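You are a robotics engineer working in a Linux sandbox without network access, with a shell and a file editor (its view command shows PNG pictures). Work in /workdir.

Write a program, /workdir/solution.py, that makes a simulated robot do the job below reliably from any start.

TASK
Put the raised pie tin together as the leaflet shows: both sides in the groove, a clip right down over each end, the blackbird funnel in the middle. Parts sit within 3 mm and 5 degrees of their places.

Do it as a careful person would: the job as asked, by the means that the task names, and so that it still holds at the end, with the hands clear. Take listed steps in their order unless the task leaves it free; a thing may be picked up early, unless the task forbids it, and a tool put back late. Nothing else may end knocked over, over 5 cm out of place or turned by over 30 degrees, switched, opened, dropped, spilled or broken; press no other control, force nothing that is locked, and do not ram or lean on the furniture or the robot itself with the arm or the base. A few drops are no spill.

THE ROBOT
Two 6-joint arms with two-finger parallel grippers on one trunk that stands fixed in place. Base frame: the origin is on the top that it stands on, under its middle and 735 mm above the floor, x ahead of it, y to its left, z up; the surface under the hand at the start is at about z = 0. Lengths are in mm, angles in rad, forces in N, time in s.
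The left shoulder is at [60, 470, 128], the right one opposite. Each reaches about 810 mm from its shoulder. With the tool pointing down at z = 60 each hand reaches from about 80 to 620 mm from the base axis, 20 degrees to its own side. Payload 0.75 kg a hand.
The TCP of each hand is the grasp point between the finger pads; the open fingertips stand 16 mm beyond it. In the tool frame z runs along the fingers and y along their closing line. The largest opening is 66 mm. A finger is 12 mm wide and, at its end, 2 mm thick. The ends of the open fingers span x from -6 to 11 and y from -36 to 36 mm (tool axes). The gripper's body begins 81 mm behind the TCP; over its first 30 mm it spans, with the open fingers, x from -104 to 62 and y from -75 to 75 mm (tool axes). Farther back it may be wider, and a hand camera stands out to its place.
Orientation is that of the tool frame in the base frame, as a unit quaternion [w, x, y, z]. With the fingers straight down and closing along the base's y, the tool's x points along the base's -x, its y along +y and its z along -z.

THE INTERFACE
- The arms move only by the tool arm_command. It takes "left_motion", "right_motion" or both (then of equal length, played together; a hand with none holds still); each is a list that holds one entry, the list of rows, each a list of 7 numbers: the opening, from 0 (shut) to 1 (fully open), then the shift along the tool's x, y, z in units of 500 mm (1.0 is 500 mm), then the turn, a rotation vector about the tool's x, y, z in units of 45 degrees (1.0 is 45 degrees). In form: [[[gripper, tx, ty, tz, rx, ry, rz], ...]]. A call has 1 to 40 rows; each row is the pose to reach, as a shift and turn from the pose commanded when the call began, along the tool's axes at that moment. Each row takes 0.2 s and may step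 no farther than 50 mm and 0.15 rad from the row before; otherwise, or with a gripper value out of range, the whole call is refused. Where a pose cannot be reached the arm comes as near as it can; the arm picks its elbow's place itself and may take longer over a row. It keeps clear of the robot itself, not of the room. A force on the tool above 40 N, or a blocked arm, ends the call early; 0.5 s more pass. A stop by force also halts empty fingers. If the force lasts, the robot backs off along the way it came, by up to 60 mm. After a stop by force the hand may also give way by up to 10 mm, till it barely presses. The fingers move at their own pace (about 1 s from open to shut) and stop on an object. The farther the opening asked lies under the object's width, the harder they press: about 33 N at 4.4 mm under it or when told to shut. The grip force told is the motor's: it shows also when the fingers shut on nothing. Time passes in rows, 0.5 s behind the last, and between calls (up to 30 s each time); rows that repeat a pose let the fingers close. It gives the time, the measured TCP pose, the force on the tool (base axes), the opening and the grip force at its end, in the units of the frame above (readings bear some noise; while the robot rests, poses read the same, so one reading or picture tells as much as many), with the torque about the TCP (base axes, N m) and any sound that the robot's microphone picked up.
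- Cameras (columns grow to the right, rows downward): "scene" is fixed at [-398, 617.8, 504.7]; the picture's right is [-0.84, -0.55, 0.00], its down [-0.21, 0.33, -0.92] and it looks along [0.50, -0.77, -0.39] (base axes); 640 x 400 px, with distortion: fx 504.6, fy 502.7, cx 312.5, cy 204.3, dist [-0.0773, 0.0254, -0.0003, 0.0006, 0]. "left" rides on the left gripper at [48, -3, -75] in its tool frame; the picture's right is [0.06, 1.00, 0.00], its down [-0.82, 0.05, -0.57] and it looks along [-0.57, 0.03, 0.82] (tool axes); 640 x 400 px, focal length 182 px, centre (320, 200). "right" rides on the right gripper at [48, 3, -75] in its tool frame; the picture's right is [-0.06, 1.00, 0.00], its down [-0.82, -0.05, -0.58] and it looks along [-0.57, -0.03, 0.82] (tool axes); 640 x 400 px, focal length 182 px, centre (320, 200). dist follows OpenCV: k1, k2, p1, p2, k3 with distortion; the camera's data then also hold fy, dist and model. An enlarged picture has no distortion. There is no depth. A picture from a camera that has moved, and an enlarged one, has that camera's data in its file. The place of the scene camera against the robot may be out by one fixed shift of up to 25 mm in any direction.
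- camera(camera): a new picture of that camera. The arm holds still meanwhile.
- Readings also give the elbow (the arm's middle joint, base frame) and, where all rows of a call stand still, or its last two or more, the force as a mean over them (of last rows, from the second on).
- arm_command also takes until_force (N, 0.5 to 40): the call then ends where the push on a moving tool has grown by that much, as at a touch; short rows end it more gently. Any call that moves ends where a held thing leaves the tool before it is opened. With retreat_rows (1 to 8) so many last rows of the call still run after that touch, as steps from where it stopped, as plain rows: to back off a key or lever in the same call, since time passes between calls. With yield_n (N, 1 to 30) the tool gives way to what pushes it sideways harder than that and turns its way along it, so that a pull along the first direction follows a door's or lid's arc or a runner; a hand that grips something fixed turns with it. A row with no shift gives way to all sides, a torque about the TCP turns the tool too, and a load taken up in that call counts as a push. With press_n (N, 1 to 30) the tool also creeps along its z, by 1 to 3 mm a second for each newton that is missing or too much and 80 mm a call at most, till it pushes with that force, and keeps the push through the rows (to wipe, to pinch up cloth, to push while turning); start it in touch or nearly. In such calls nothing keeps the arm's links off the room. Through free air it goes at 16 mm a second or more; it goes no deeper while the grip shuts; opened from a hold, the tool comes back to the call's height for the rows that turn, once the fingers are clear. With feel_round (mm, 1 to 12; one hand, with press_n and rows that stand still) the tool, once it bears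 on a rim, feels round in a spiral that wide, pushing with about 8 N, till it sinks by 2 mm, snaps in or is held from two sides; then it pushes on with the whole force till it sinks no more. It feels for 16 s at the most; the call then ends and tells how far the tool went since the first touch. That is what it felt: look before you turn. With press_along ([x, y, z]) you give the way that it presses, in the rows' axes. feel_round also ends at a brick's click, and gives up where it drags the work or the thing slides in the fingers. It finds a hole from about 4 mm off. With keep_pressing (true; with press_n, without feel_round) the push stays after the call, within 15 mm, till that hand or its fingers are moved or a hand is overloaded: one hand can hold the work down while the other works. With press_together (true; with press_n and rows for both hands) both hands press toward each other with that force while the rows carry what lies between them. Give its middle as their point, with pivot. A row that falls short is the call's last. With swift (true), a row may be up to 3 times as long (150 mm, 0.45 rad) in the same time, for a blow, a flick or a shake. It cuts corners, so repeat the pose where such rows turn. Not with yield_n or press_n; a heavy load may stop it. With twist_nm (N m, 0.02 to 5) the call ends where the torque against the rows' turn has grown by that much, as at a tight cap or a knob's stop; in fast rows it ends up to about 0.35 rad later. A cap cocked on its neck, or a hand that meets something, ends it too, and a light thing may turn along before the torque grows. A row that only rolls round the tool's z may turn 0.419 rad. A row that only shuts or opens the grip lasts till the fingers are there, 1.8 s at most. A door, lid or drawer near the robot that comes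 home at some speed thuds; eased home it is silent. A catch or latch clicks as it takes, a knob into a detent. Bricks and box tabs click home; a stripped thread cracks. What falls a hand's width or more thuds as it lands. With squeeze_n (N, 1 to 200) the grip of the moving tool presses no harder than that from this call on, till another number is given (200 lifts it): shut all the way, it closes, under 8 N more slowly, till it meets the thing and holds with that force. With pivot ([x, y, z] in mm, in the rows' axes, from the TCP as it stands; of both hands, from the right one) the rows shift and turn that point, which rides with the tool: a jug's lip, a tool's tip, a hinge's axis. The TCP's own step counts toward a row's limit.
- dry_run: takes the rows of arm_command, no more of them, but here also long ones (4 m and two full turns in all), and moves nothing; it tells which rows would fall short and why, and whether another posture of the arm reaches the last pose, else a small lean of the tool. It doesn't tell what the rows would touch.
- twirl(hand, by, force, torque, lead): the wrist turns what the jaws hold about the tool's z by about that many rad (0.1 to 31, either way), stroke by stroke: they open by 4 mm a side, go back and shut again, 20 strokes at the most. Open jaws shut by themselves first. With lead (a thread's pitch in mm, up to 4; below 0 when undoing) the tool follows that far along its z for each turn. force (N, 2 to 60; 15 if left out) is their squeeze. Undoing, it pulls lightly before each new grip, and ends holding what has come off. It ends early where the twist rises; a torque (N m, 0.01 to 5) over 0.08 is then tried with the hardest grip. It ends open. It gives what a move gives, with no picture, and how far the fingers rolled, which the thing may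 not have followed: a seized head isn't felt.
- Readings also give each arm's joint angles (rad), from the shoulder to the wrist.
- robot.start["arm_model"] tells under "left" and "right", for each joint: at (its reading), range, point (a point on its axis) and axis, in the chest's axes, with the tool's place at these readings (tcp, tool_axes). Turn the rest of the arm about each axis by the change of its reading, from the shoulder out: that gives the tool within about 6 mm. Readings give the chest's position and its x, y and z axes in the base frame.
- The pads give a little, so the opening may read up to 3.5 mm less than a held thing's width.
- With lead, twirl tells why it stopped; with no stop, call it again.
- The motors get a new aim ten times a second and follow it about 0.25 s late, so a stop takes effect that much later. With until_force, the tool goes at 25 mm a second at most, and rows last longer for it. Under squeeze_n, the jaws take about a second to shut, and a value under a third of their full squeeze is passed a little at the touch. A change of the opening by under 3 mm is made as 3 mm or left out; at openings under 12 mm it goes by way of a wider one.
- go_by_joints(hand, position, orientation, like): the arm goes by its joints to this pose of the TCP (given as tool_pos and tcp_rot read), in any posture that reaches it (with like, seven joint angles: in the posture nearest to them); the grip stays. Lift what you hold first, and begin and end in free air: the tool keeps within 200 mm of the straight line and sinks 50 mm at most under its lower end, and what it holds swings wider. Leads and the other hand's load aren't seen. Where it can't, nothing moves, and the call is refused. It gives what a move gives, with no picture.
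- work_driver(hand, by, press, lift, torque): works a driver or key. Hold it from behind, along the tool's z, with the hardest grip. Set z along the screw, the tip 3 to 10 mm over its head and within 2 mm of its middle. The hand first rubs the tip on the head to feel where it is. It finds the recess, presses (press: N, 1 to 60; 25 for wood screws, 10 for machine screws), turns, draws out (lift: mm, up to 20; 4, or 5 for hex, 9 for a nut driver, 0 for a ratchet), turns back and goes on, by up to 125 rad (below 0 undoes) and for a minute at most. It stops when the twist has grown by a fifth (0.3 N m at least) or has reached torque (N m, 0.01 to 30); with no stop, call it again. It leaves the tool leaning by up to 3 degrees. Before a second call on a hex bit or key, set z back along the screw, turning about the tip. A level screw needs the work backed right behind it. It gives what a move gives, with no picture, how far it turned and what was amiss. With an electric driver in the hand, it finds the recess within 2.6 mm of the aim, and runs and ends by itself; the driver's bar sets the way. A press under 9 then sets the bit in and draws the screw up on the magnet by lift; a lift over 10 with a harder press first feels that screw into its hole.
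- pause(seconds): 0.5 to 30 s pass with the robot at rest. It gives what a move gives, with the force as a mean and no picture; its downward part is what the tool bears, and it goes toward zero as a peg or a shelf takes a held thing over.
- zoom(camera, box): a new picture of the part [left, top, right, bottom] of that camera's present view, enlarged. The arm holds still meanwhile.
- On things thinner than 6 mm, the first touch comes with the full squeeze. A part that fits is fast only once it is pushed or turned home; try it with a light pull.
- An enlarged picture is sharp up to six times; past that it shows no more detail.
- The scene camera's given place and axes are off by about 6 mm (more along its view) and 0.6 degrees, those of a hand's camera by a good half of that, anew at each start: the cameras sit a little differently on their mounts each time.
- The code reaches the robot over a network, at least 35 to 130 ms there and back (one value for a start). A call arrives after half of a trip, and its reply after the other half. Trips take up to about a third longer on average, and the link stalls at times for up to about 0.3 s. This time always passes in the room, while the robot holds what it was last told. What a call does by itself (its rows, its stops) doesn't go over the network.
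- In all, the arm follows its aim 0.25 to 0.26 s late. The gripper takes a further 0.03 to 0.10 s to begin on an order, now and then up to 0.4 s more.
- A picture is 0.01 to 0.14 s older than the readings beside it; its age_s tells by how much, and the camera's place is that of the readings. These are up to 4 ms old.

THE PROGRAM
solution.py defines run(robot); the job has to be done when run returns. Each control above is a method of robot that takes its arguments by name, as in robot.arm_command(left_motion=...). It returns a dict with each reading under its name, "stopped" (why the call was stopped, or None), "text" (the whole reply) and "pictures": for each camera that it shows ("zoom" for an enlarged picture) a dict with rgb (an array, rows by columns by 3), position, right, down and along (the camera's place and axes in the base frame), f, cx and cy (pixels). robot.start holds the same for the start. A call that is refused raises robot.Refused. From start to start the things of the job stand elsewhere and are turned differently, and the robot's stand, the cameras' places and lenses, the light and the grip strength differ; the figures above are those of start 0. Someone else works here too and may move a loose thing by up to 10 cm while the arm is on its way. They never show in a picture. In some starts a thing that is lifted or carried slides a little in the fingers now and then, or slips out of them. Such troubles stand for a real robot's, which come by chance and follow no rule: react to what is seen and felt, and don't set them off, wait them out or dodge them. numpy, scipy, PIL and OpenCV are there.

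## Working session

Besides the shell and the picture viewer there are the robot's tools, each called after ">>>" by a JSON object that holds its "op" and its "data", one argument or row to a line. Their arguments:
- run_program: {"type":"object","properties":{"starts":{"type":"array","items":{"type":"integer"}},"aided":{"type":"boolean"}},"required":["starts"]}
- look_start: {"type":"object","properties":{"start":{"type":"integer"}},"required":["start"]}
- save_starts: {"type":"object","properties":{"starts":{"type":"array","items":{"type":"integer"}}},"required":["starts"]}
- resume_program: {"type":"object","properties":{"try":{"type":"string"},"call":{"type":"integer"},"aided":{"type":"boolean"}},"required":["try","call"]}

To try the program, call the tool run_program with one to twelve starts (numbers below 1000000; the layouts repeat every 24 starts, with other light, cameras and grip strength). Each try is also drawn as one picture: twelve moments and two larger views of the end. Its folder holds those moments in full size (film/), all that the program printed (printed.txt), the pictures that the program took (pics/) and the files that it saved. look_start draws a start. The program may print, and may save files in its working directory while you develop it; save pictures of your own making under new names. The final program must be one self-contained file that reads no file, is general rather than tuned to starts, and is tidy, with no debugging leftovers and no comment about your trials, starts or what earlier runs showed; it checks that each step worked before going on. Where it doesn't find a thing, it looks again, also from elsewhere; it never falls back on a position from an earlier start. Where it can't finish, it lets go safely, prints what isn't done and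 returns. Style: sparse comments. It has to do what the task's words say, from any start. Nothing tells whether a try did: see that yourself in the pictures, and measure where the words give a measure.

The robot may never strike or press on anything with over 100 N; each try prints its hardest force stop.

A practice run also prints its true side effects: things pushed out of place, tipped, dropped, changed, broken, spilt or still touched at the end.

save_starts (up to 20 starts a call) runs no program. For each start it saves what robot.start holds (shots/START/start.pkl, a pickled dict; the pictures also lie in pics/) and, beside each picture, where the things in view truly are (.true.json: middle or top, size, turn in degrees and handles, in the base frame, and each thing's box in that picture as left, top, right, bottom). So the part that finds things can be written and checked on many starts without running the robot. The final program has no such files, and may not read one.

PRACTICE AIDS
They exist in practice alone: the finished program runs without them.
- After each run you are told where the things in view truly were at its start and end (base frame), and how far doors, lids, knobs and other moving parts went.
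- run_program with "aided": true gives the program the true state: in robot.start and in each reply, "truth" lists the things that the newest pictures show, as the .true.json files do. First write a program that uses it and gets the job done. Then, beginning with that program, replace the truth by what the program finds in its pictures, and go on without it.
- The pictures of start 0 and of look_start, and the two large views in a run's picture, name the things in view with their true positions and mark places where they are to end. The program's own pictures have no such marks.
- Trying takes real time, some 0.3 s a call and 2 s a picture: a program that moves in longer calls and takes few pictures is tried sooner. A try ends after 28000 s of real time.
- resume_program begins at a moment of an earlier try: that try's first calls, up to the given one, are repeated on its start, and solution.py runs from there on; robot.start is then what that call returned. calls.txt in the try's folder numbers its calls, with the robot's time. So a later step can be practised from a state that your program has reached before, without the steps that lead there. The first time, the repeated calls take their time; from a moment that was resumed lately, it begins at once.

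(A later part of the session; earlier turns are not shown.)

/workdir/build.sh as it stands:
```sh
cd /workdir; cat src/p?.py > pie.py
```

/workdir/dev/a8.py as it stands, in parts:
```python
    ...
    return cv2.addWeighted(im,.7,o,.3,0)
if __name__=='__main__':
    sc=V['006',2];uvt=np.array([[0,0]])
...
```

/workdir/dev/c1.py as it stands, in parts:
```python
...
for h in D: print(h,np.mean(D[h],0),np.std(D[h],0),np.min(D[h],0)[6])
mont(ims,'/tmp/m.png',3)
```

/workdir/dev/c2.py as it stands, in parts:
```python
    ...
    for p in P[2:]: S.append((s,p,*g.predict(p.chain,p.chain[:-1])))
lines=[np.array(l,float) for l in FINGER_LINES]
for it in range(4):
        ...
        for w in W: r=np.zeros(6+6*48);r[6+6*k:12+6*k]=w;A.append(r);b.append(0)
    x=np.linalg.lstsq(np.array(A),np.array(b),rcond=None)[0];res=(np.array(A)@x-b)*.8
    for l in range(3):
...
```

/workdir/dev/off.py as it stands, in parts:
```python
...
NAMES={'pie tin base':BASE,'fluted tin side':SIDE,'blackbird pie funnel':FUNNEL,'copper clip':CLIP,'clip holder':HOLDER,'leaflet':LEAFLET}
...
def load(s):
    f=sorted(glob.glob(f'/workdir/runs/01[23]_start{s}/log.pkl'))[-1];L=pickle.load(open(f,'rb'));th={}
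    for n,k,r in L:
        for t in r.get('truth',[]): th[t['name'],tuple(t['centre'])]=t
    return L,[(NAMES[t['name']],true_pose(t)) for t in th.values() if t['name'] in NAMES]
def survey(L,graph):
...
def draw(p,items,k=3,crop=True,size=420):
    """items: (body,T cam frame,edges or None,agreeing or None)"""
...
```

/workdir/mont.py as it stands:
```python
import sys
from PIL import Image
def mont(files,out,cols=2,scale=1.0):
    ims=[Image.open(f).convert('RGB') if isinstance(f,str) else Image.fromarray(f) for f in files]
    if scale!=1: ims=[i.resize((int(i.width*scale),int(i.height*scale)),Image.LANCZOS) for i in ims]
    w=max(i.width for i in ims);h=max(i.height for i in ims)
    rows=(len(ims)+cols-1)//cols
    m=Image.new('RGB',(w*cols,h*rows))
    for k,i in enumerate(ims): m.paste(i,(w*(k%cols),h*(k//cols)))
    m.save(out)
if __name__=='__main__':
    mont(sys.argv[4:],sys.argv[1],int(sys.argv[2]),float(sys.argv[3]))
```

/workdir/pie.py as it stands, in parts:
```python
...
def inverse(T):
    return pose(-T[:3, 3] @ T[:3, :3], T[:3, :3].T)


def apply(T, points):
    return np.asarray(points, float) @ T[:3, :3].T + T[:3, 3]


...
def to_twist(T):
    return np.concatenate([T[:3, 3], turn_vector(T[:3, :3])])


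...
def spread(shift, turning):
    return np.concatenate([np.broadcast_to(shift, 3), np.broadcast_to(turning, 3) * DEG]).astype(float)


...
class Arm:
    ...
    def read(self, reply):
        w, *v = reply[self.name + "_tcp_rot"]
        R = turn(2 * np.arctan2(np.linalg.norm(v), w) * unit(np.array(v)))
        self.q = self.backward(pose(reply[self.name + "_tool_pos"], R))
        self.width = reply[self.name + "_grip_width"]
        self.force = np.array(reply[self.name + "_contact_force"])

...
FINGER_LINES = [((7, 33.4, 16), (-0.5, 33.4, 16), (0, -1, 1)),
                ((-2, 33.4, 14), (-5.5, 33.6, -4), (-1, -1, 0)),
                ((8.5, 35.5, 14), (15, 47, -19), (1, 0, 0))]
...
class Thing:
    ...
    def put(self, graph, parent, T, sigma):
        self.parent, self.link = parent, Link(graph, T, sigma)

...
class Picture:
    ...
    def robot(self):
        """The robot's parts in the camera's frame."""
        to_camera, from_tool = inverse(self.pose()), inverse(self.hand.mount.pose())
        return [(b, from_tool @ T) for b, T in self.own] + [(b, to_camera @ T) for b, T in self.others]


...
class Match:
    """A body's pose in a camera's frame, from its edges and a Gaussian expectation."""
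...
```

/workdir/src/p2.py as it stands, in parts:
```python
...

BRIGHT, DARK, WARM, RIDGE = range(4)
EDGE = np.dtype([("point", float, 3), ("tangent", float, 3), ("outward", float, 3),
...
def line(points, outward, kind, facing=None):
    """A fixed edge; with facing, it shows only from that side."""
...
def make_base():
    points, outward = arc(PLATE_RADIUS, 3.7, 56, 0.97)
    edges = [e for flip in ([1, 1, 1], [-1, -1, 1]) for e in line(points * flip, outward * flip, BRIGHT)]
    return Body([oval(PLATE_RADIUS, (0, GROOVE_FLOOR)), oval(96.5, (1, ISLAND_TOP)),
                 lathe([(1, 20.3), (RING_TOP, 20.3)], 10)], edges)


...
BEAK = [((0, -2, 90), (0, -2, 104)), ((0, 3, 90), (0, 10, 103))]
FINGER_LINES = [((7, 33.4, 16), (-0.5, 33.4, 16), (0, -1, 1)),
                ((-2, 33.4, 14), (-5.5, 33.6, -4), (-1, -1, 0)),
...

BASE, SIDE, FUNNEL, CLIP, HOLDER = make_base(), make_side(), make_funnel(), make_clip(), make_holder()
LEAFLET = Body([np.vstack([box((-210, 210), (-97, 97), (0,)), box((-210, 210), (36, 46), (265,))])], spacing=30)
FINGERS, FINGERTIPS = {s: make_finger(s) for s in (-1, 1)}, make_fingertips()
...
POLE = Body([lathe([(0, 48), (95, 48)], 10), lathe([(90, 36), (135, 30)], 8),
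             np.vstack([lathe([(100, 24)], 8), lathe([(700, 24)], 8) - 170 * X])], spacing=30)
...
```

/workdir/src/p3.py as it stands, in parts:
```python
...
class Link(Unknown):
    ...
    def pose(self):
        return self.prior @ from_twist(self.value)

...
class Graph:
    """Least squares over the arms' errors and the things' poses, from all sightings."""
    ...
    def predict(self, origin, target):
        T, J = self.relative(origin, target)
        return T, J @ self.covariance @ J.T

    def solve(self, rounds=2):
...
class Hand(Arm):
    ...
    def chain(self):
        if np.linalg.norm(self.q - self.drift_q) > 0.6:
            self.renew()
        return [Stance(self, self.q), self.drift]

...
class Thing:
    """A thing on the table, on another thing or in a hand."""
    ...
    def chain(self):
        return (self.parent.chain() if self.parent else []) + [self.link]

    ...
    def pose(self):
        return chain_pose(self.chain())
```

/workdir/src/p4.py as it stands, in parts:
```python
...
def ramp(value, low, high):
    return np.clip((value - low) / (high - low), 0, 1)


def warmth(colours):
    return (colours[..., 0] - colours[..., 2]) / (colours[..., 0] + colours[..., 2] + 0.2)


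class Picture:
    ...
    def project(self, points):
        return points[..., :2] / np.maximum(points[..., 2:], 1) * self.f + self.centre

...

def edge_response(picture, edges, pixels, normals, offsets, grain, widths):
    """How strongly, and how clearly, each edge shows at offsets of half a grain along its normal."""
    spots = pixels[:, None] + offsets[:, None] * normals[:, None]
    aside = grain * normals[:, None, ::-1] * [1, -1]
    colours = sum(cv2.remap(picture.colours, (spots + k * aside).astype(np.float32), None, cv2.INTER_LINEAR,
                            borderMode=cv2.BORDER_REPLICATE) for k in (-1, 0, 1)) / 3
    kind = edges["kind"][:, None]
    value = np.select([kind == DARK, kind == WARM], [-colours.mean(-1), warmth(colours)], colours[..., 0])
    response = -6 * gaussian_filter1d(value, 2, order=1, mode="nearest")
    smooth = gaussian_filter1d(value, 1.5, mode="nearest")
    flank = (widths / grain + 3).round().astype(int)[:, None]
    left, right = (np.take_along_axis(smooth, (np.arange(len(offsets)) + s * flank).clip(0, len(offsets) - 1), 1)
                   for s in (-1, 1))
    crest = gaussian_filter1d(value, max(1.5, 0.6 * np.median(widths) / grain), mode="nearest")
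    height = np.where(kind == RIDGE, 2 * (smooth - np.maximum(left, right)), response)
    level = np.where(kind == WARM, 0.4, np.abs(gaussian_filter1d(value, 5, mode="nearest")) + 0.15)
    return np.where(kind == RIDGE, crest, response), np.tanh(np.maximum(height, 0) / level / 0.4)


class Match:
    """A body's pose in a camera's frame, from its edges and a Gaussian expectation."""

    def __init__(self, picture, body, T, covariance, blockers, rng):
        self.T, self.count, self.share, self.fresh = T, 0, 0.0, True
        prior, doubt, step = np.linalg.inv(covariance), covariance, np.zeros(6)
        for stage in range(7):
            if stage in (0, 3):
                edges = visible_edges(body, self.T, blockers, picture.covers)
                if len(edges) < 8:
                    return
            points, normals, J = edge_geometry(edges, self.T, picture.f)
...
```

```bash
cd /workdir; python3 - <<'E'
s=open('dev/c2.py').read()
s=s.replace("lines=[np.array(l,float) for l in FINGER_LINES]","lines=[np.array(l,float) for l in FINGER_LINES];lines[0][:2,1]=33.05")
s=s.replace("    x=np.linalg.lstsq","    r=np.zeros(6+6*48);r[:2]=1000;A.append(r);b.append(0)\n    x=np.linalg.lstsq")
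open('dev/c2.py','w').write(s)
E
cd dev; time python3 c2.py
```

```text
[ 0.01 -0.01 -0.3  -0.22  0.3   0.81] 0.6353834978901538 [ 0.99 -0.08  0.33  0.01  0.06  0.01] [1.78 1.91 4.14 0.55 0.22 0.18]
[ 0.   -0.    0.15  0.13  0.2   0.75] 0.44542646438881717 [ 0.98  0.14  0.48 -0.    0.06  0.02] [1.82 1.84 4.17 0.25 0.22 0.27]
[-0.    0.    0.16  0.17  0.33  0.34] 0.2568154843543274 [ 1.01  0.38  0.73 -0.01  0.06  0.03] [1.83 1.84 4.25 0.22 0.2  0.26]
[ 0.   -0.   -0.12 -0.12 -0.23 -0.23] 0.4604141683996858 [ 1.01  0.23  0.51 -0.01  0.05  0.02] [1.81 1.87 4.18 0.22 0.22 0.27]
[[[7.0, 33.06, 16.0], [-0.5, 33.04, 16.0]], [[-2.0, 33.28, 14.0], [-5.5, 33.55, -4.0]], [[9.09, 35.5, 14.0], [16.67, 47.0, -19.0]]]
real	0m10.508s
user	0m9.666s
sys	0m0.730s
```

```bash
cd /workdir; python3 - <<'E'
s=open('src/p2.py').read()
a=s.index('FINGER_LINES = ');b=s.index('BASE, SIDE, FUNNEL')
s=s[:a]+'''FINGER_LINES = [((7, 33.05, 16), (-0.5, 33.05, 16), (0, -1, 1)),
                ((-2, 33.3, 14), (-5.5, 33.6, -4), (-1, -1, 0)),
                ((9.2, 35.5, 14), (16.8, 47, -19), (1, 0, 0))]

'''+s[b:]
open('src/p2.py','w').write(s)
E
sh build.sh; cat > dev/c3.py <<'E'
from off import *
BN={v:k for k,v in NAMES.items()}
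def calib(s,verbose=False):
    rng=np.random.default_rng(0)
    L,th=load(s);g=Graph();H,P=survey(L,g);things=[];out=[]
    for b,T in th:
        t=Thing(BN[b],b);t.put(g,None,T,spread((.5,.5,.1),(.05,.05,.4)));things.append(t)
    def see(p,body,chain,bl):
        T,C=g.predict(p.chain,chain);m=Match(p,body,T,C+np.diag(spread(.3,.1)**2),bl,rng)
        if m.count>=12 and m.share>.55: g.sightings.append((p.chain,chain,m));g.solve()
        return m
    for p in P[:4]+P[-2:]: see(p,FINGERTIPS,p.chain[:-1],[])
    for body in (BASE,SIDE,HOLDER,FUNNEL,CLIP):
        for t in things:
            if t.body is body:
                for i,p in enumerate(P):
                    I=inverse(p.pose());bl=p.robot()+[(o.body,I@o.pose()) for o in things if o is not t]+[(POLE,I)]
                    m=see(p,body,t.chain(),bl)
                    if hasattr(m,'edges'): out.append((t,i,p,m))
    return g,H,P,things,out
if __name__=='__main__':
    ims=[]
    for s in map(int,sys.argv[1:]):
        t0=time.time();g,H,P,things,out=calib(s)
        print(s,round(time.time()-t0,1),' '.join(f'{t.name.split()[-1][:2]}{i}:{m.count}/{len(m.edges)}' for t,i,p,m in out))
        ims+=[draw(p,[(t.body,m.T,m.edges,m.agreeing)],size=230) for t,i,p,m in out]
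    mont(ims,'/tmp/m.png',8)
E
cd dev; python3 c3.py 24 41
```

```text
24 0.7 ba0:49/62 ba1:62/62 ba2:94/95 ba3:99/112 ba4:27/27 ba5:112/112 ba6:98/98 si0:70/70 si2:24/24 si3:68/68 si4:70/71 si5:83/87 si6:31/32 si1:67/77 si2:50/84 si6:73/75 si7:36/36 ho4:30/35 ho6:28/30 ho7:72/75 fu2:32/80 fu3:42/86 fu4:31/60 fu5:67/104 fu6:32/50 fu7:18/21 cl7:58/59 cl7:73/73
41 0.7 ba0:55/96 ba1:72/94 ba2:28/112 ba3:43/90 ba4:0/19 ba5:112/112 ba6:112/112 si0:12/76 si3:6/37 si4:1/85 si5:64/85 si0:0/12 si1:85/98 si2:0/86 si3:0/59 si5:23/24 si6:70/90 si7:81/94 ho2:0/27 ho3:0/69 ho4:1/36 ho5:42/70 ho6:42/80 ho7:32/40 fu3:17/39 fu4:18/39 fu5:58/99 cl3:1/60 cl4:4/79 cl5:43/58 cl6:75/76 cl7:62/78 cl2:8/50 cl3:5/80 cl4:10/91 cl5:34/42 cl6:47/71 cl7:9/14
```

View /tmp/m.png

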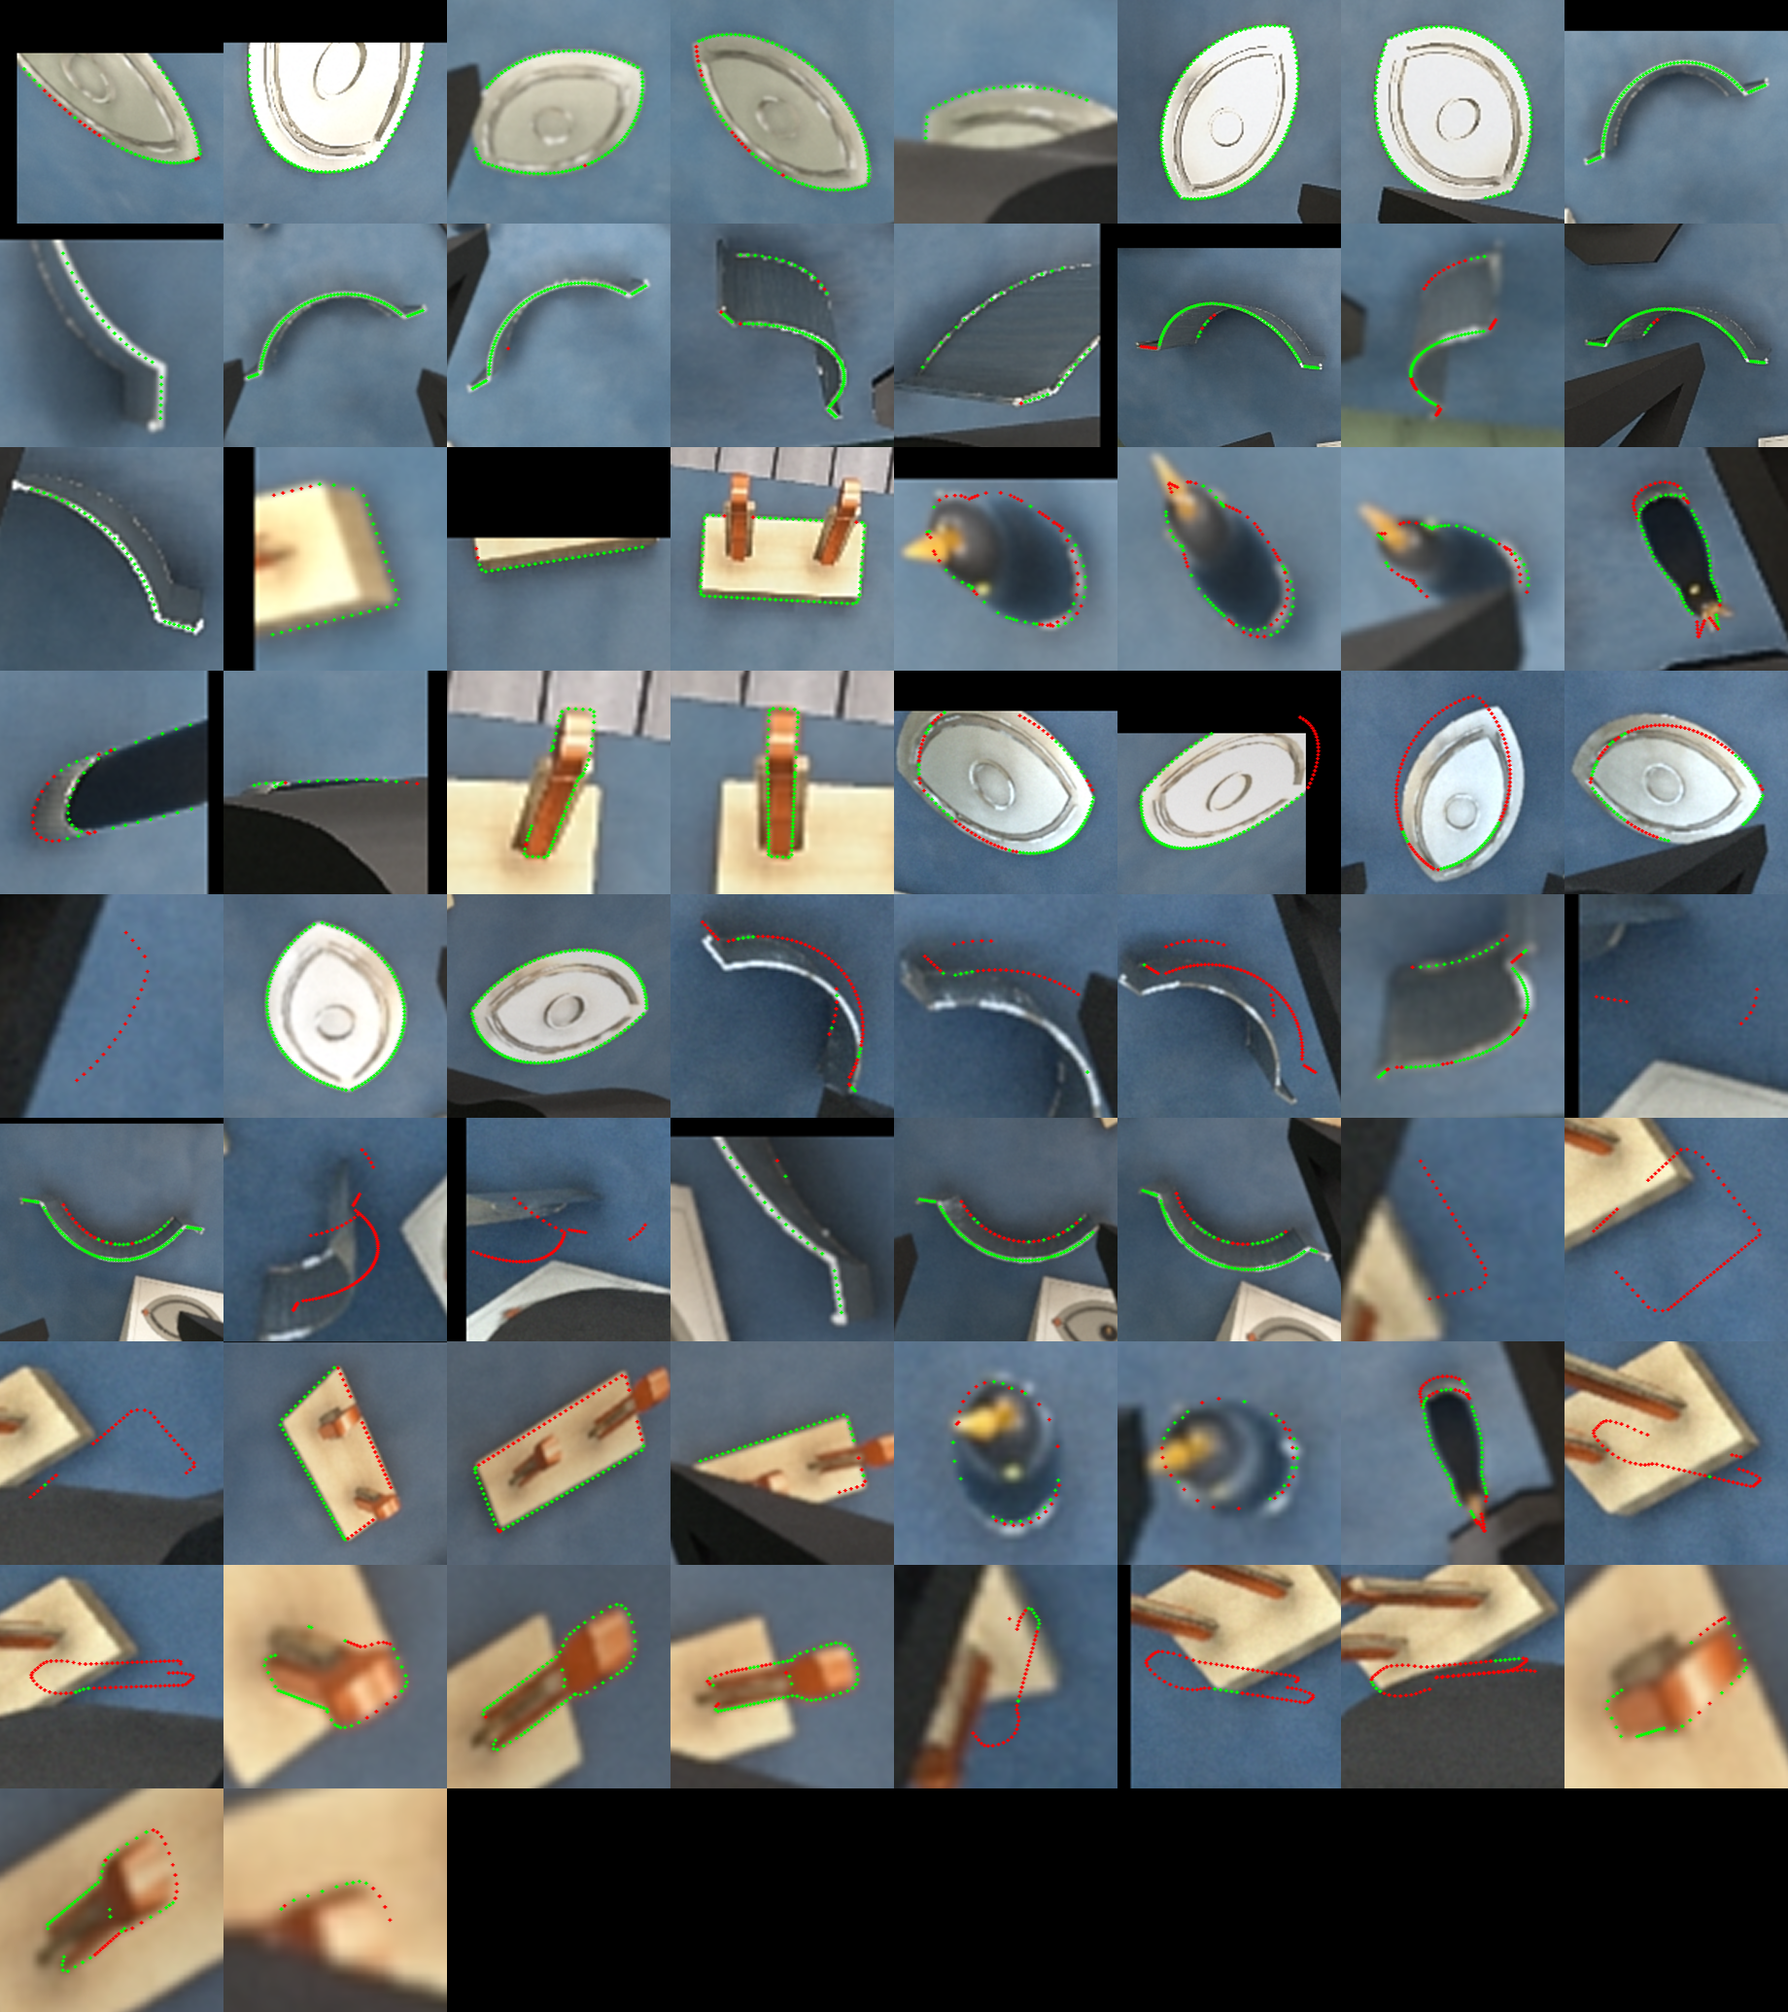

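```bash
cd /workdir; python3 - <<'E'
s=open('src/p2.py').read()
s=s.replace("BRIGHT, DARK, WARM, RIDGE = range(4)","BRIGHT, ON_TABLE, DARK, WARM, RIDGE = range(5)")
s=s.replace("line(points * flip, outward * flip, BRIGHT)","line(points * flip, outward * flip, ON_TABLE)")
open('src/p2.py','w').write(s)
s=open('src/p4.py').read()
a=s.index("    smooth = gaussian_filter1d(value, 1.5");b=s.index("class Match:")
s=s[:a]+'''    level = np.where(kind == WARM, 0.4, np.abs(gaussian_filter1d(value, 5, mode="nearest")) + 0.15)

    def beside(profiles, millimetres):
        shift = np.sign(millimetres) * (np.abs(millimetres) * 2 * scale / grain + 3).round().astype(int)
        return np.take_along_axis(profiles, (np.arange(len(offsets)) + shift[:, None]).clip(0, len(offsets) - 1), 1)

    smooth = gaussian_filter1d(value, 1.5, mode="nearest")
    height = np.where(kind == RIDGE, 2 * (smooth - np.maximum(beside(smooth, -1), beside(smooth, 1))), response)
    clarity = np.tanh(np.maximum(height, 0) / level / 0.4)
    clarity *= np.where(kind == ON_TABLE, ramp(beside(warmth(colours), 4), 0.2, 0.1), 1)
    crest = gaussian_filter1d(value, max(1.5, 1.3 * np.median(scale) / grain), mode="nearest")
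    return np.where(kind == RIDGE, crest, response), clarity


'''+s[b:]
s=s.replace("offsets, grain, widths):","offsets, grain, scale):").replace('''offsets, grain,
                                            2.2 * scale)''',"offsets, grain, scale)")
open('src/p4.py','w').write(s)
s=open('dev/c3.py').read()
s=s.replace("m.share>.55","m.share>(.85 if body is BASE else .7)")
open('dev/c3.py','w').write(s)
E
sh build.sh; cat > dev/c4.py <<'E'
from c3 import *
ims=[];col={}
for s in range(24,48):
    g,H,P,things,out=calib(s)
    print(s,' '.join(f'{t.name.split()[-1][:2]}'+','.join(f'{m.share*10:.0f}' for u,i,p,m in out if u is t and len(m.edges)>25) for t in things if t.body is not LEAFLET), np.array([to_twist(inverse(H[h].mount.prior)@H[h].mount.pose())[:3] for h in H]).ravel().round(1))
    for t,i,p,m in out:
        for nm,b,pt in(('base',BASE,[40,0,11]),('wood',HOLDER,[0,17,10]),('copper',CLIP,[0,0,60]),('beak',FUNNEL,[0,0,96]),('fun',FUNNEL,[0,0,45])):
            if t.body is b and m.share>.5 and m.count>35:
                u=p.project(apply(m.T,pt)).round().astype(int)
                if 0<u[0]<640 and 0<u[1]<400: c=p.colours[u[1],u[0]];col.setdefault(nm,[]).append([*c,warmth(c),c[0]/c[1]])
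for k,v in col.items(): print(k,len(v),*np.percentile(v,[5,50,95],axis=0))
E
cd dev; python3 c4.py
```

```text
24 ba8,10,10,8,10,10,10 si10,10,10,10,10 si9,6,10,10 cl10 cl10 fu4,5,5,6,6 ho9,9,9 [ 0.6 -3.5 -4.4 -2.4  2.1  3.6]
25 ba9,10,10,9,10,10 si10,10,9 si9,8,10,9 cl10,9 cl8,10,10 fu7,6,5 ho8,8,6 [-5.8  1.1  6.9 -2.1  0.1  2.7]
26 ba8,10,10,9,10,10 si10,10,10,9,8,7 si10,9,10,10 cl8,7,10,8,10 cl8 fu8 ho8,7,7,7,5 [-0.6  2.   7.  -0.7 -0.8 -4.2]
27 ba10,10,10,10,10,9 si10,10,10,10 si10,9,10,10,10 cl7 fu6,5,7 ho9,10,9,10 cl10,9 [ 0.5  1.   6.9  1.6  2.6 -3.6]
28 ba10,10,10,10,10,10 si10,10,10 si8,9,9,7,10,10,10 cl10,10 cl7,10 fu7,7,5,7 ho8,8,7 [-0.  -0.4  3.7 -1.8 -0.4 -1. ]
29 ba10,10,10,10,10,10 si10,10,10,7 si10,8,10,10 fu6,5 ho9,6,8,6 cl9,8,10 cl10,9 [-0.5 -0.1  2.1 -4.1  2.3 -5.5]
30 ba10,10,9,8,8,10,10,10 si9,10,9,9,9 si8,7,8,7 cl9,9 cl7,9,10 fu7,8,5,4,6,4 ho6,6 [-3.3  1.7  1.9 -2.7 -1.2  0.6]
31 ba10,10,10,10,10,10,10,10 si9,10,9,6 si10,8,8,10,10 cl7,7,9,10,10 cl10,10 fu5,4,8 ho9,7,10,10,8 [-0.2  2.  -4.1 -3.3  0.8 -0.2]
32 ba10,10,10,10,9,10,10,10 si9,10,10 si9,10,10 cl6,9,9,9,7 cl5,7,8,9,9 fu5,7,5,6,7,7,8 ho6,8,5,5,6,6 [-2.9  0.6 -6.9 -1.7  1.9  4.5]
33 ba8,10,10,9,10,10,10 si10,10,9,9,7 si10,7,8,9 cl8,8 cl9 fu5,6,5,5,6 ho9,8,9,6 [-0.8  2.3  8.4 -1.2 -2.7  1.6]
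34 ba10,10,10,10,10,10 si10,9,10,7 si10,9,9,9,9 cl9,10,9,9 cl10,8,7 fu6,6,6,5 ho7,10,9,9,5,6 [-1.9 -0.3  3.5 -3.9 -2.3  5.3]
35 ba9,10,10,9,10,10 si10,10,10,10 si10,9,9,9 cl8,3,9,7 fu7,6,6,6 ho7,9,8,5,6 cl10,8,10,9 [-2.6 -1.4 -3.6 -3.7 -1.4 -6.2]
36 ba10,10,10,10,10,10,10 si10,10,9 si9,10,8,7,9,10,9 cl9,8,7 cl10,8 fu7 ho10,10,9,7 [-3.1 -0.7 -4.5 -0.4 -2.2 -3.6]
37 ba10,10,10,10,9,10,10 si10,10,9,9 si10,7,10,10 cl7,10 fu7,6,7 ho8,6 cl10,10 [-4.9 -0.6 -3.2  0.1  3.5  3.5]
38 ba9,10,10,9,10,10 si10,10,10,9 si9,9,9,9 cl7,9 cl9 fu6,6,3,7,7,8 ho7,8 [-0.2  0.  -3.4  2.9 -0.1  0.9]
39 ba10,10,10,10,10,10 si10,10,9,10,6 si10,10,8,10,9 cl8,6,9 cl9,8 fu9,6,8,9,5,5 ho9,10,7,8,9 [ 1.6  0.1 -1.6 -1.3 -1.2 -3.2]
40 ba10,10,10,10,10,10,10 si10,10,10,9 si7,8,8,8 cl9 cl8 fu7,6 ho10,9,8 [ 0.7 -0.4 -2.5 -0.  -1.3 -4.2]
41 ba10,10,10,10,10,10 si9,9,9,7 si9,6,8,8 cl7,7,7,9,9 cl10,7,8,8,6 fu5,5,5 ho6,6,6,5,6 [-3.  -0.7 -5.4  1.1 -2.1 -4.9]
42 ba10,10,10,10,10,10,10,10 si9,9,8,9 si10,7,10,10 fu7,6,8 cl8,8,10 ho8,9,8,6 cl10,9 [-0.8 -0.2 -4.9 -2.7 -4.4  6.1]
43 ba10,10,10,10,10,10,10,10 si10,10,10,10,10,9 si10,9,8,10,10 cl9,9,9 cl9,10 fu7,6 ho9,9,9,7 [-4.3 -5.7 -8.1 -0.2 -0.3  1.9]
44 ba10,10,10,10,10,10 si10,9,8,9,8 si9,9,9,9 cl10 cl8,10,10 fu9,7,8 ho8,10,9,8 [-0.5  1.4  4.4  1.9 -3.9 -1.2]
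45 ba10,10,10,10,10,10,10,10 si10,10,9,9 si10,6,10,10 cl10,8 cl7 fu6,6,6,5,5 ho8,6 [-3.4  0.4 -3.5 -1.7 -0.2 -4.6]
46 ba10,10,10,10,10,10,10 si10,10,10,10,9 si8,9,9,8,8 cl8,9,9 cl10,9,8 fu6,7 ho10,10,7,10,6 [-0.9  1.3 -0.7  1.8 -2.9  0.8]
47 ba10,10,10,10,10,10,10,8 si9,9,8,8 si10,9,8,10,10,10 cl8,10,10 cl10 fu8,7 ho9,6,10,10,8 [-0.3  1.2 -1.8  2.8  0.3 -3.6]
base 134 [0.67 0.52 0.43 0.15 1.18] [2.39 1.89 1.58 0.22 1.27] [3.14 2.46 2.05 0.26 1.33]
wood 67 [2.22 1.8  1.21 0.18 1.21] [2.69 1.99 1.39 0.3  1.33] [3.17 2.25 1.57 0.37 1.45]
beak 44 [1.62 1.05 0.32 0.28 1.4 ] [2.13 1.33 0.57 0.54 1.63] [2.74 1.64 0.88 0.67 1.78]
fun 55 [ 0.29  0.29  0.29 -0.04  0.94] [0.39 0.35 0.33 0.04 1.08] [0.51 0.45 0.42 0.15 1.24]
copper 92 [1.21 0.52 0.19 0.2  1.21] [2.58 1.77 1.14 0.4  1.53] [3.15 2.43 1.72 0.68 2.55]
```

```bash
cd /workdir; ls; wc -l src/*.py dev/*.py; cat src/p1.py
```

```text
build.sh
dev
lay.py
mont.py
pics
pie.py
runs
shots
solution.py
src
start0
  238 src/p1.py
  192 src/p2.py
  157 src/p3.py
  160 src/p4.py
   12 dev/a1.py
   27 dev/a10.py
   31 dev/a2.py
    2 dev/a3.py
   22 dev/a4.py
    9 dev/a5.py
   17 dev/a6.py
   26 dev/a7.py
   45 dev/a8.py
    7 dev/a9.py
   18 dev/b1.py
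   13 dev/b2.py
    8 dev/b3.py
   26 dev/b4.py
   23 dev/b5.py
   10 dev/c1.py
   29 dev/c2.py
   27 dev/c3.py
   11 dev/c4.py
   37 dev/explib.py
   33 dev/kin.py
    6 dev/ld.py
   36 dev/off.py
   56 dev/vis0.py
    9 dev/wrap.py
 1287 total
"""Assembles the raised pie tin in the leaflet's order: funnel, two sides, two clips.

The hand cameras fit edge models of the parts. The same fits calibrate the soft arms.
Lengths are in mm, angles in rad, poses are 4 x 4 matrices, twists are (shift, turn).
"""
import itertools

import cv2
import numpy as np
from scipy.linalg import block_diag
from scipy.ndimage import gaussian_filter1d
from scipy.spatial import ConvexHull

DEG = np.pi / 180
X, Y, Z = np.eye(3)
DOWN = np.diag([-1.0, 1.0, -1.0])


class Trouble(Exception):
    """A step didn't work."""


# ---------------------------------------------------------------- geometry

def unit(v):
    return v / (np.linalg.norm(v, axis=-1, keepdims=True) + 1e-12)


def turn(vector):
    return cv2.Rodrigues(np.asarray(vector, float))[0]


def turn_vector(R):
    sine = np.array([R[2, 1] - R[1, 2], R[0, 2] - R[2, 0], R[1, 0] - R[0, 1]]) / 2
    cosine = (np.trace(R) - 1) / 2
    if cosine < -0.99:
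        return cv2.Rodrigues(np.ascontiguousarray(R))[0].ravel()
    return unit(sine) * np.arctan2(np.linalg.norm(sine), cosine)


def rot_y(angle):
    c, s = np.cos(angle), np.sin(angle)
    return np.array([[c, 0, s], [0, 1, 0], [-s, 0, c]])


def rot_z(angle):
    c, s = np.cos(angle), np.sin(angle)
    return np.array([[c, -s, 0], [s, c, 0], [0, 0, 1]])


def pose(position=(0, 0, 0), R=None):
    T = np.eye(4)
    T[:3, 3] = position
    if R is not None:
        T[:3, :3] = R
    return T


def inverse(T):
    return pose(-T[:3, 3] @ T[:3, :3], T[:3, :3].T)


def apply(T, points):
    return np.asarray(points, float) @ T[:3, :3].T + T[:3, 3]


def from_twist(twist):
    return pose(twist[:3], turn(twist[3:]))


def to_twist(T):
    return np.concatenate([T[:3, 3], turn_vector(T[:3, :3])])


def adjoint(T):
    (x, y, z), R = T[:3, 3], T[:3, :3]
    A = np.zeros((6, 6))
    A[:3, :3] = A[3:, 3:] = R
    A[:3, 3:] = np.array([[0, -z, y], [z, 0, -x], [-y, x, 0]]) @ R
    return A


def distance(A, B):
    return np.linalg.norm(A[:3, 3] - B[:3, 3])


def tilt(T):
    return np.arccos(np.clip(T[2, 2], -1, 1))


def spread(shift, turning):
    return np.concatenate([np.broadcast_to(shift, 3), np.broadcast_to(turning, 3) * DEG]).astype(float)


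def between(A, B, share):
    return A @ from_twist(share * to_twist(inverse(A) @ B))


# ---------------------------------------------------------------- arms

UPPER_ARM, FOREARM, HAND = np.hypot(300, 60), 300.0, 199.75
BEND = np.arctan2(60, 300)
LOWEST = np.array([-2.9, -1.2, 0.40, -2.9, 0.30, -2.95])
HIGHEST = np.array([2.9, 1.18, 2.95, 2.9, 2.13, 2.95])
SLACK = np.array([0.7, 1.0, 1.2, 2.0, 2.0, 2.5]) / 1000
FULL_OPENING = 66.0


class Arm:
    """Kinematics and motion of one arm, in the joint angles that its motors read."""

    def __init__(self, robot, name):
        self.robot, self.name = robot, name
        self.side = 1 if name == "left" else -1
        self.shoulder = np.array([60, 470 * self.side, 128.0])
        self.opening = FULL_OPENING
        self.friction = np.array([[0, 0, -2, 0, -9, 0], [5, 8, 5, 2, 2.5, 4]]).T / 1000
        self.doubt = np.tile(np.diag([0.004, 0.002]) ** 2, (6, 1, 1))
        self.read(robot.start)
        self.aim = self.forward(self.q + self.lead(self.q, 0))

    def frames(self, q):
        upper = rot_z(q[0])
        fore = upper @ rot_y(q[1] + q[2])
        cuff = fore @ rot_z(q[3])
        R = cuff @ rot_y(q[4]) @ rot_z(q[5])
        elbow = self.shoulder + UPPER_ARM * (upper @ rot_y(q[1] + BEND))[:, 2]
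        wrist = elbow + FOREARM * fore[:, 2]
        axes = np.array([Z, upper[:, 1], upper[:, 1], fore[:, 2], cuff[:, 1], R[:, 2]])
        origins = np.array([self.shoulder, self.shoulder, elbow, wrist, wrist, wrist])
        return axes, origins, pose(wrist + HAND * R[:, 2], R)

    def forward(self, q):
        return self.frames(q)[2]

    def backward(self, T):
        wrist = T[:3, 3] - HAND * T[:3, 2] - self.shoulder
        reach = np.linalg.norm(wrist)
        slope = np.arctan2(np.hypot(*wrist[:2]), wrist[2])
        excess = UPPER_ARM ** 2 - FOREARM ** 2
        upper = slope - np.arccos(min(1, (reach ** 2 + excess) / (2 * UPPER_ARM * reach))) - BEND
        fore = slope + np.arccos(np.clip((reach ** 2 - excess) / (2 * FOREARM * reach), -1, 1))
        azimuth = np.arctan2(wrist[1], wrist[0])
        M = (rot_z(azimuth) @ rot_y(fore)).T @ T[:3, :3]
        return np.array([azimuth, upper, fore - upper, np.arctan2(M[1, 2], M[0, 2]),
                         np.arccos(np.clip(M[2, 2], -1, 1)), np.arctan2(M[2, 1], -M[2, 0])])

    def gravity(self, q):
        """The joints' load from the arm's own weight, in rough units."""
        axes, origins, T = self.frames(q)
        palm = origins[3] + 100 * T[:3, 2]
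        load = np.zeros(6)
        for mass, point, joints in ((0.7, origins[2], 2), (0.7, origins[3], 3), (0.6, palm, 6),
                                    (0.3, palm - 50 * T[:3, 0], 6)):
            lever = point - origins[:joints]
            load[:joints] += mass * (lever[:, 0] * axes[:joints, 1] - lever[:, 1] * axes[:joints, 0])
        return load / 1000

    def band(self, q):
        return np.array([1, 0.33 + 1.1 * self.gravity(q)[1], 1, 1, 1, 1])

    def lead(self, q, heading):
        """How far the command is ahead of joints that have last moved that way."""
        sag = np.array([0, -0.02 * self.gravity(q)[1], 0, 0, 0, 0])
        return sag + self.friction[:, 0] + self.friction[:, 1] * self.band(q) * heading

    def learn(self, heading, travel):
        """Kalman update of each joint's offset and friction from where it came to rest."""
        self.doubt[:, 0, 0] += 0.0004 ** 2 + (0.004 * min(travel, 1)) ** 2
        surprise = self.backward(self.aim) - self.q - self.lead(self.q, heading)
        for j in np.flatnonzero(heading):
            H = np.array([1, self.band(self.q)[j] * heading[j]])
            gain = self.doubt[j] @ H / (H @ self.doubt[j] @ H + 0.002 ** 2)
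            self.friction[j] += gain * np.clip(surprise[j], -0.012, 0.012)
            self.doubt[j] -= np.outer(gain, H @ self.doubt[j])
        self.friction[:, 1] = np.maximum(self.friction[:, 1], 0.001)

    def read(self, reply):
        w, *v = reply[self.name + "_tcp_rot"]
        R = turn(2 * np.arctan2(np.linalg.norm(v), w) * unit(np.array(v)))
        self.q = self.backward(pose(reply[self.name + "_tool_pos"], R))
        self.width = reply[self.name + "_grip_width"]
        self.force = np.array(reply[self.name + "_contact_force"])

    def send(self, aims, **options):
        """Plays commanded poses; returns why the robot cut them short, or None."""
        while aims:
            twists = [to_twist(inverse(self.aim) @ T) for T in aims[:40]]
            rows = [[self.opening / FULL_OPENING, *(t[:3] / 500), *(t[3:] / (45 * DEG))]
                    for t in itertools.takewhile(lambda t: np.linalg.norm(t[3:]) < 2.8, twists)]
            motion = {self.name + "_motion": [np.array(rows).tolist()]}
            reply = self.robot.arm_command(**motion, **options)
            self.aim, aims = aims[len(rows) - 1], aims[len(rows):]
            self.read(reply)
            reason = reply["stopped"] or ("out of reach" if "out of reach" in reply["text"] else None)
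            if reason:
                self.read(self.robot.pause(seconds=0.5))
                self.aim = self.forward(self.q + self.lead(self.q, 0))
                self.doubt[:, 0, 0] += 0.005 ** 2
                return reason
        return None

    def timed(self, path, pace):
        """Spaces rows along a joint path, easing in and out."""
        path = np.array([self.q, *path])
        poses = [self.forward(q) for q in path]
        legs = [max(distance(A, B) / 28, np.abs(b - a).max() / 0.1, np.abs(b - a).sum() / 0.2,
                    np.linalg.norm(turn_vector(A[:3, :3].T @ B[:3, :3])) / 0.1, 1e-9)
                for a, b, A, B in zip(path, path[1:], poses, poses[1:])]
        along = np.concatenate([[0], np.cumsum(legs)]) / pace
        for count in itertools.count(2):
            k = np.arange(count)
            speed = np.minimum(1, np.minimum((k + 1) / 3, (count - k - 0.5) / 4))
            if speed.sum() >= along[-1]:
                break
        marks = np.cumsum(speed) / speed.sum() * along[-1]
        return np.stack([np.interp(marks, along, joint) for joint in path.T], 1)

    def follow(self, path, pace=1.0, free=True, **options):
        """Moves along a joint path, leading each joint by its friction and sag."""
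        start = anchor = self.q
        strain = self.backward(self.aim) - start - self.lead(start, 0)
        resting = np.clip(strain / (self.friction[:, 1] * self.band(start)), -2, 2)
        heading, aims = np.zeros(6), []
        for q in self.timed(path, pace):
            moving = np.abs(q - anchor) > SLACK
            heading = np.where(moving, np.sign(q - anchor), heading)
            anchor = np.where(moving, q, anchor)
            goal = np.where(heading == 0, start, q)
            aims.append(self.forward(goal + self.lead(q, np.where(heading == 0, resting, heading))))
        reason = self.send(aims + [aims[-1]] * 2, **options)
        if free and not reason:
            self.learn(heading, np.linalg.norm(self.q - start))
        return reason

    def grip(self, opening, **options):
        self.opening = opening
        return self.send([self.aim] * 4, **options)
```

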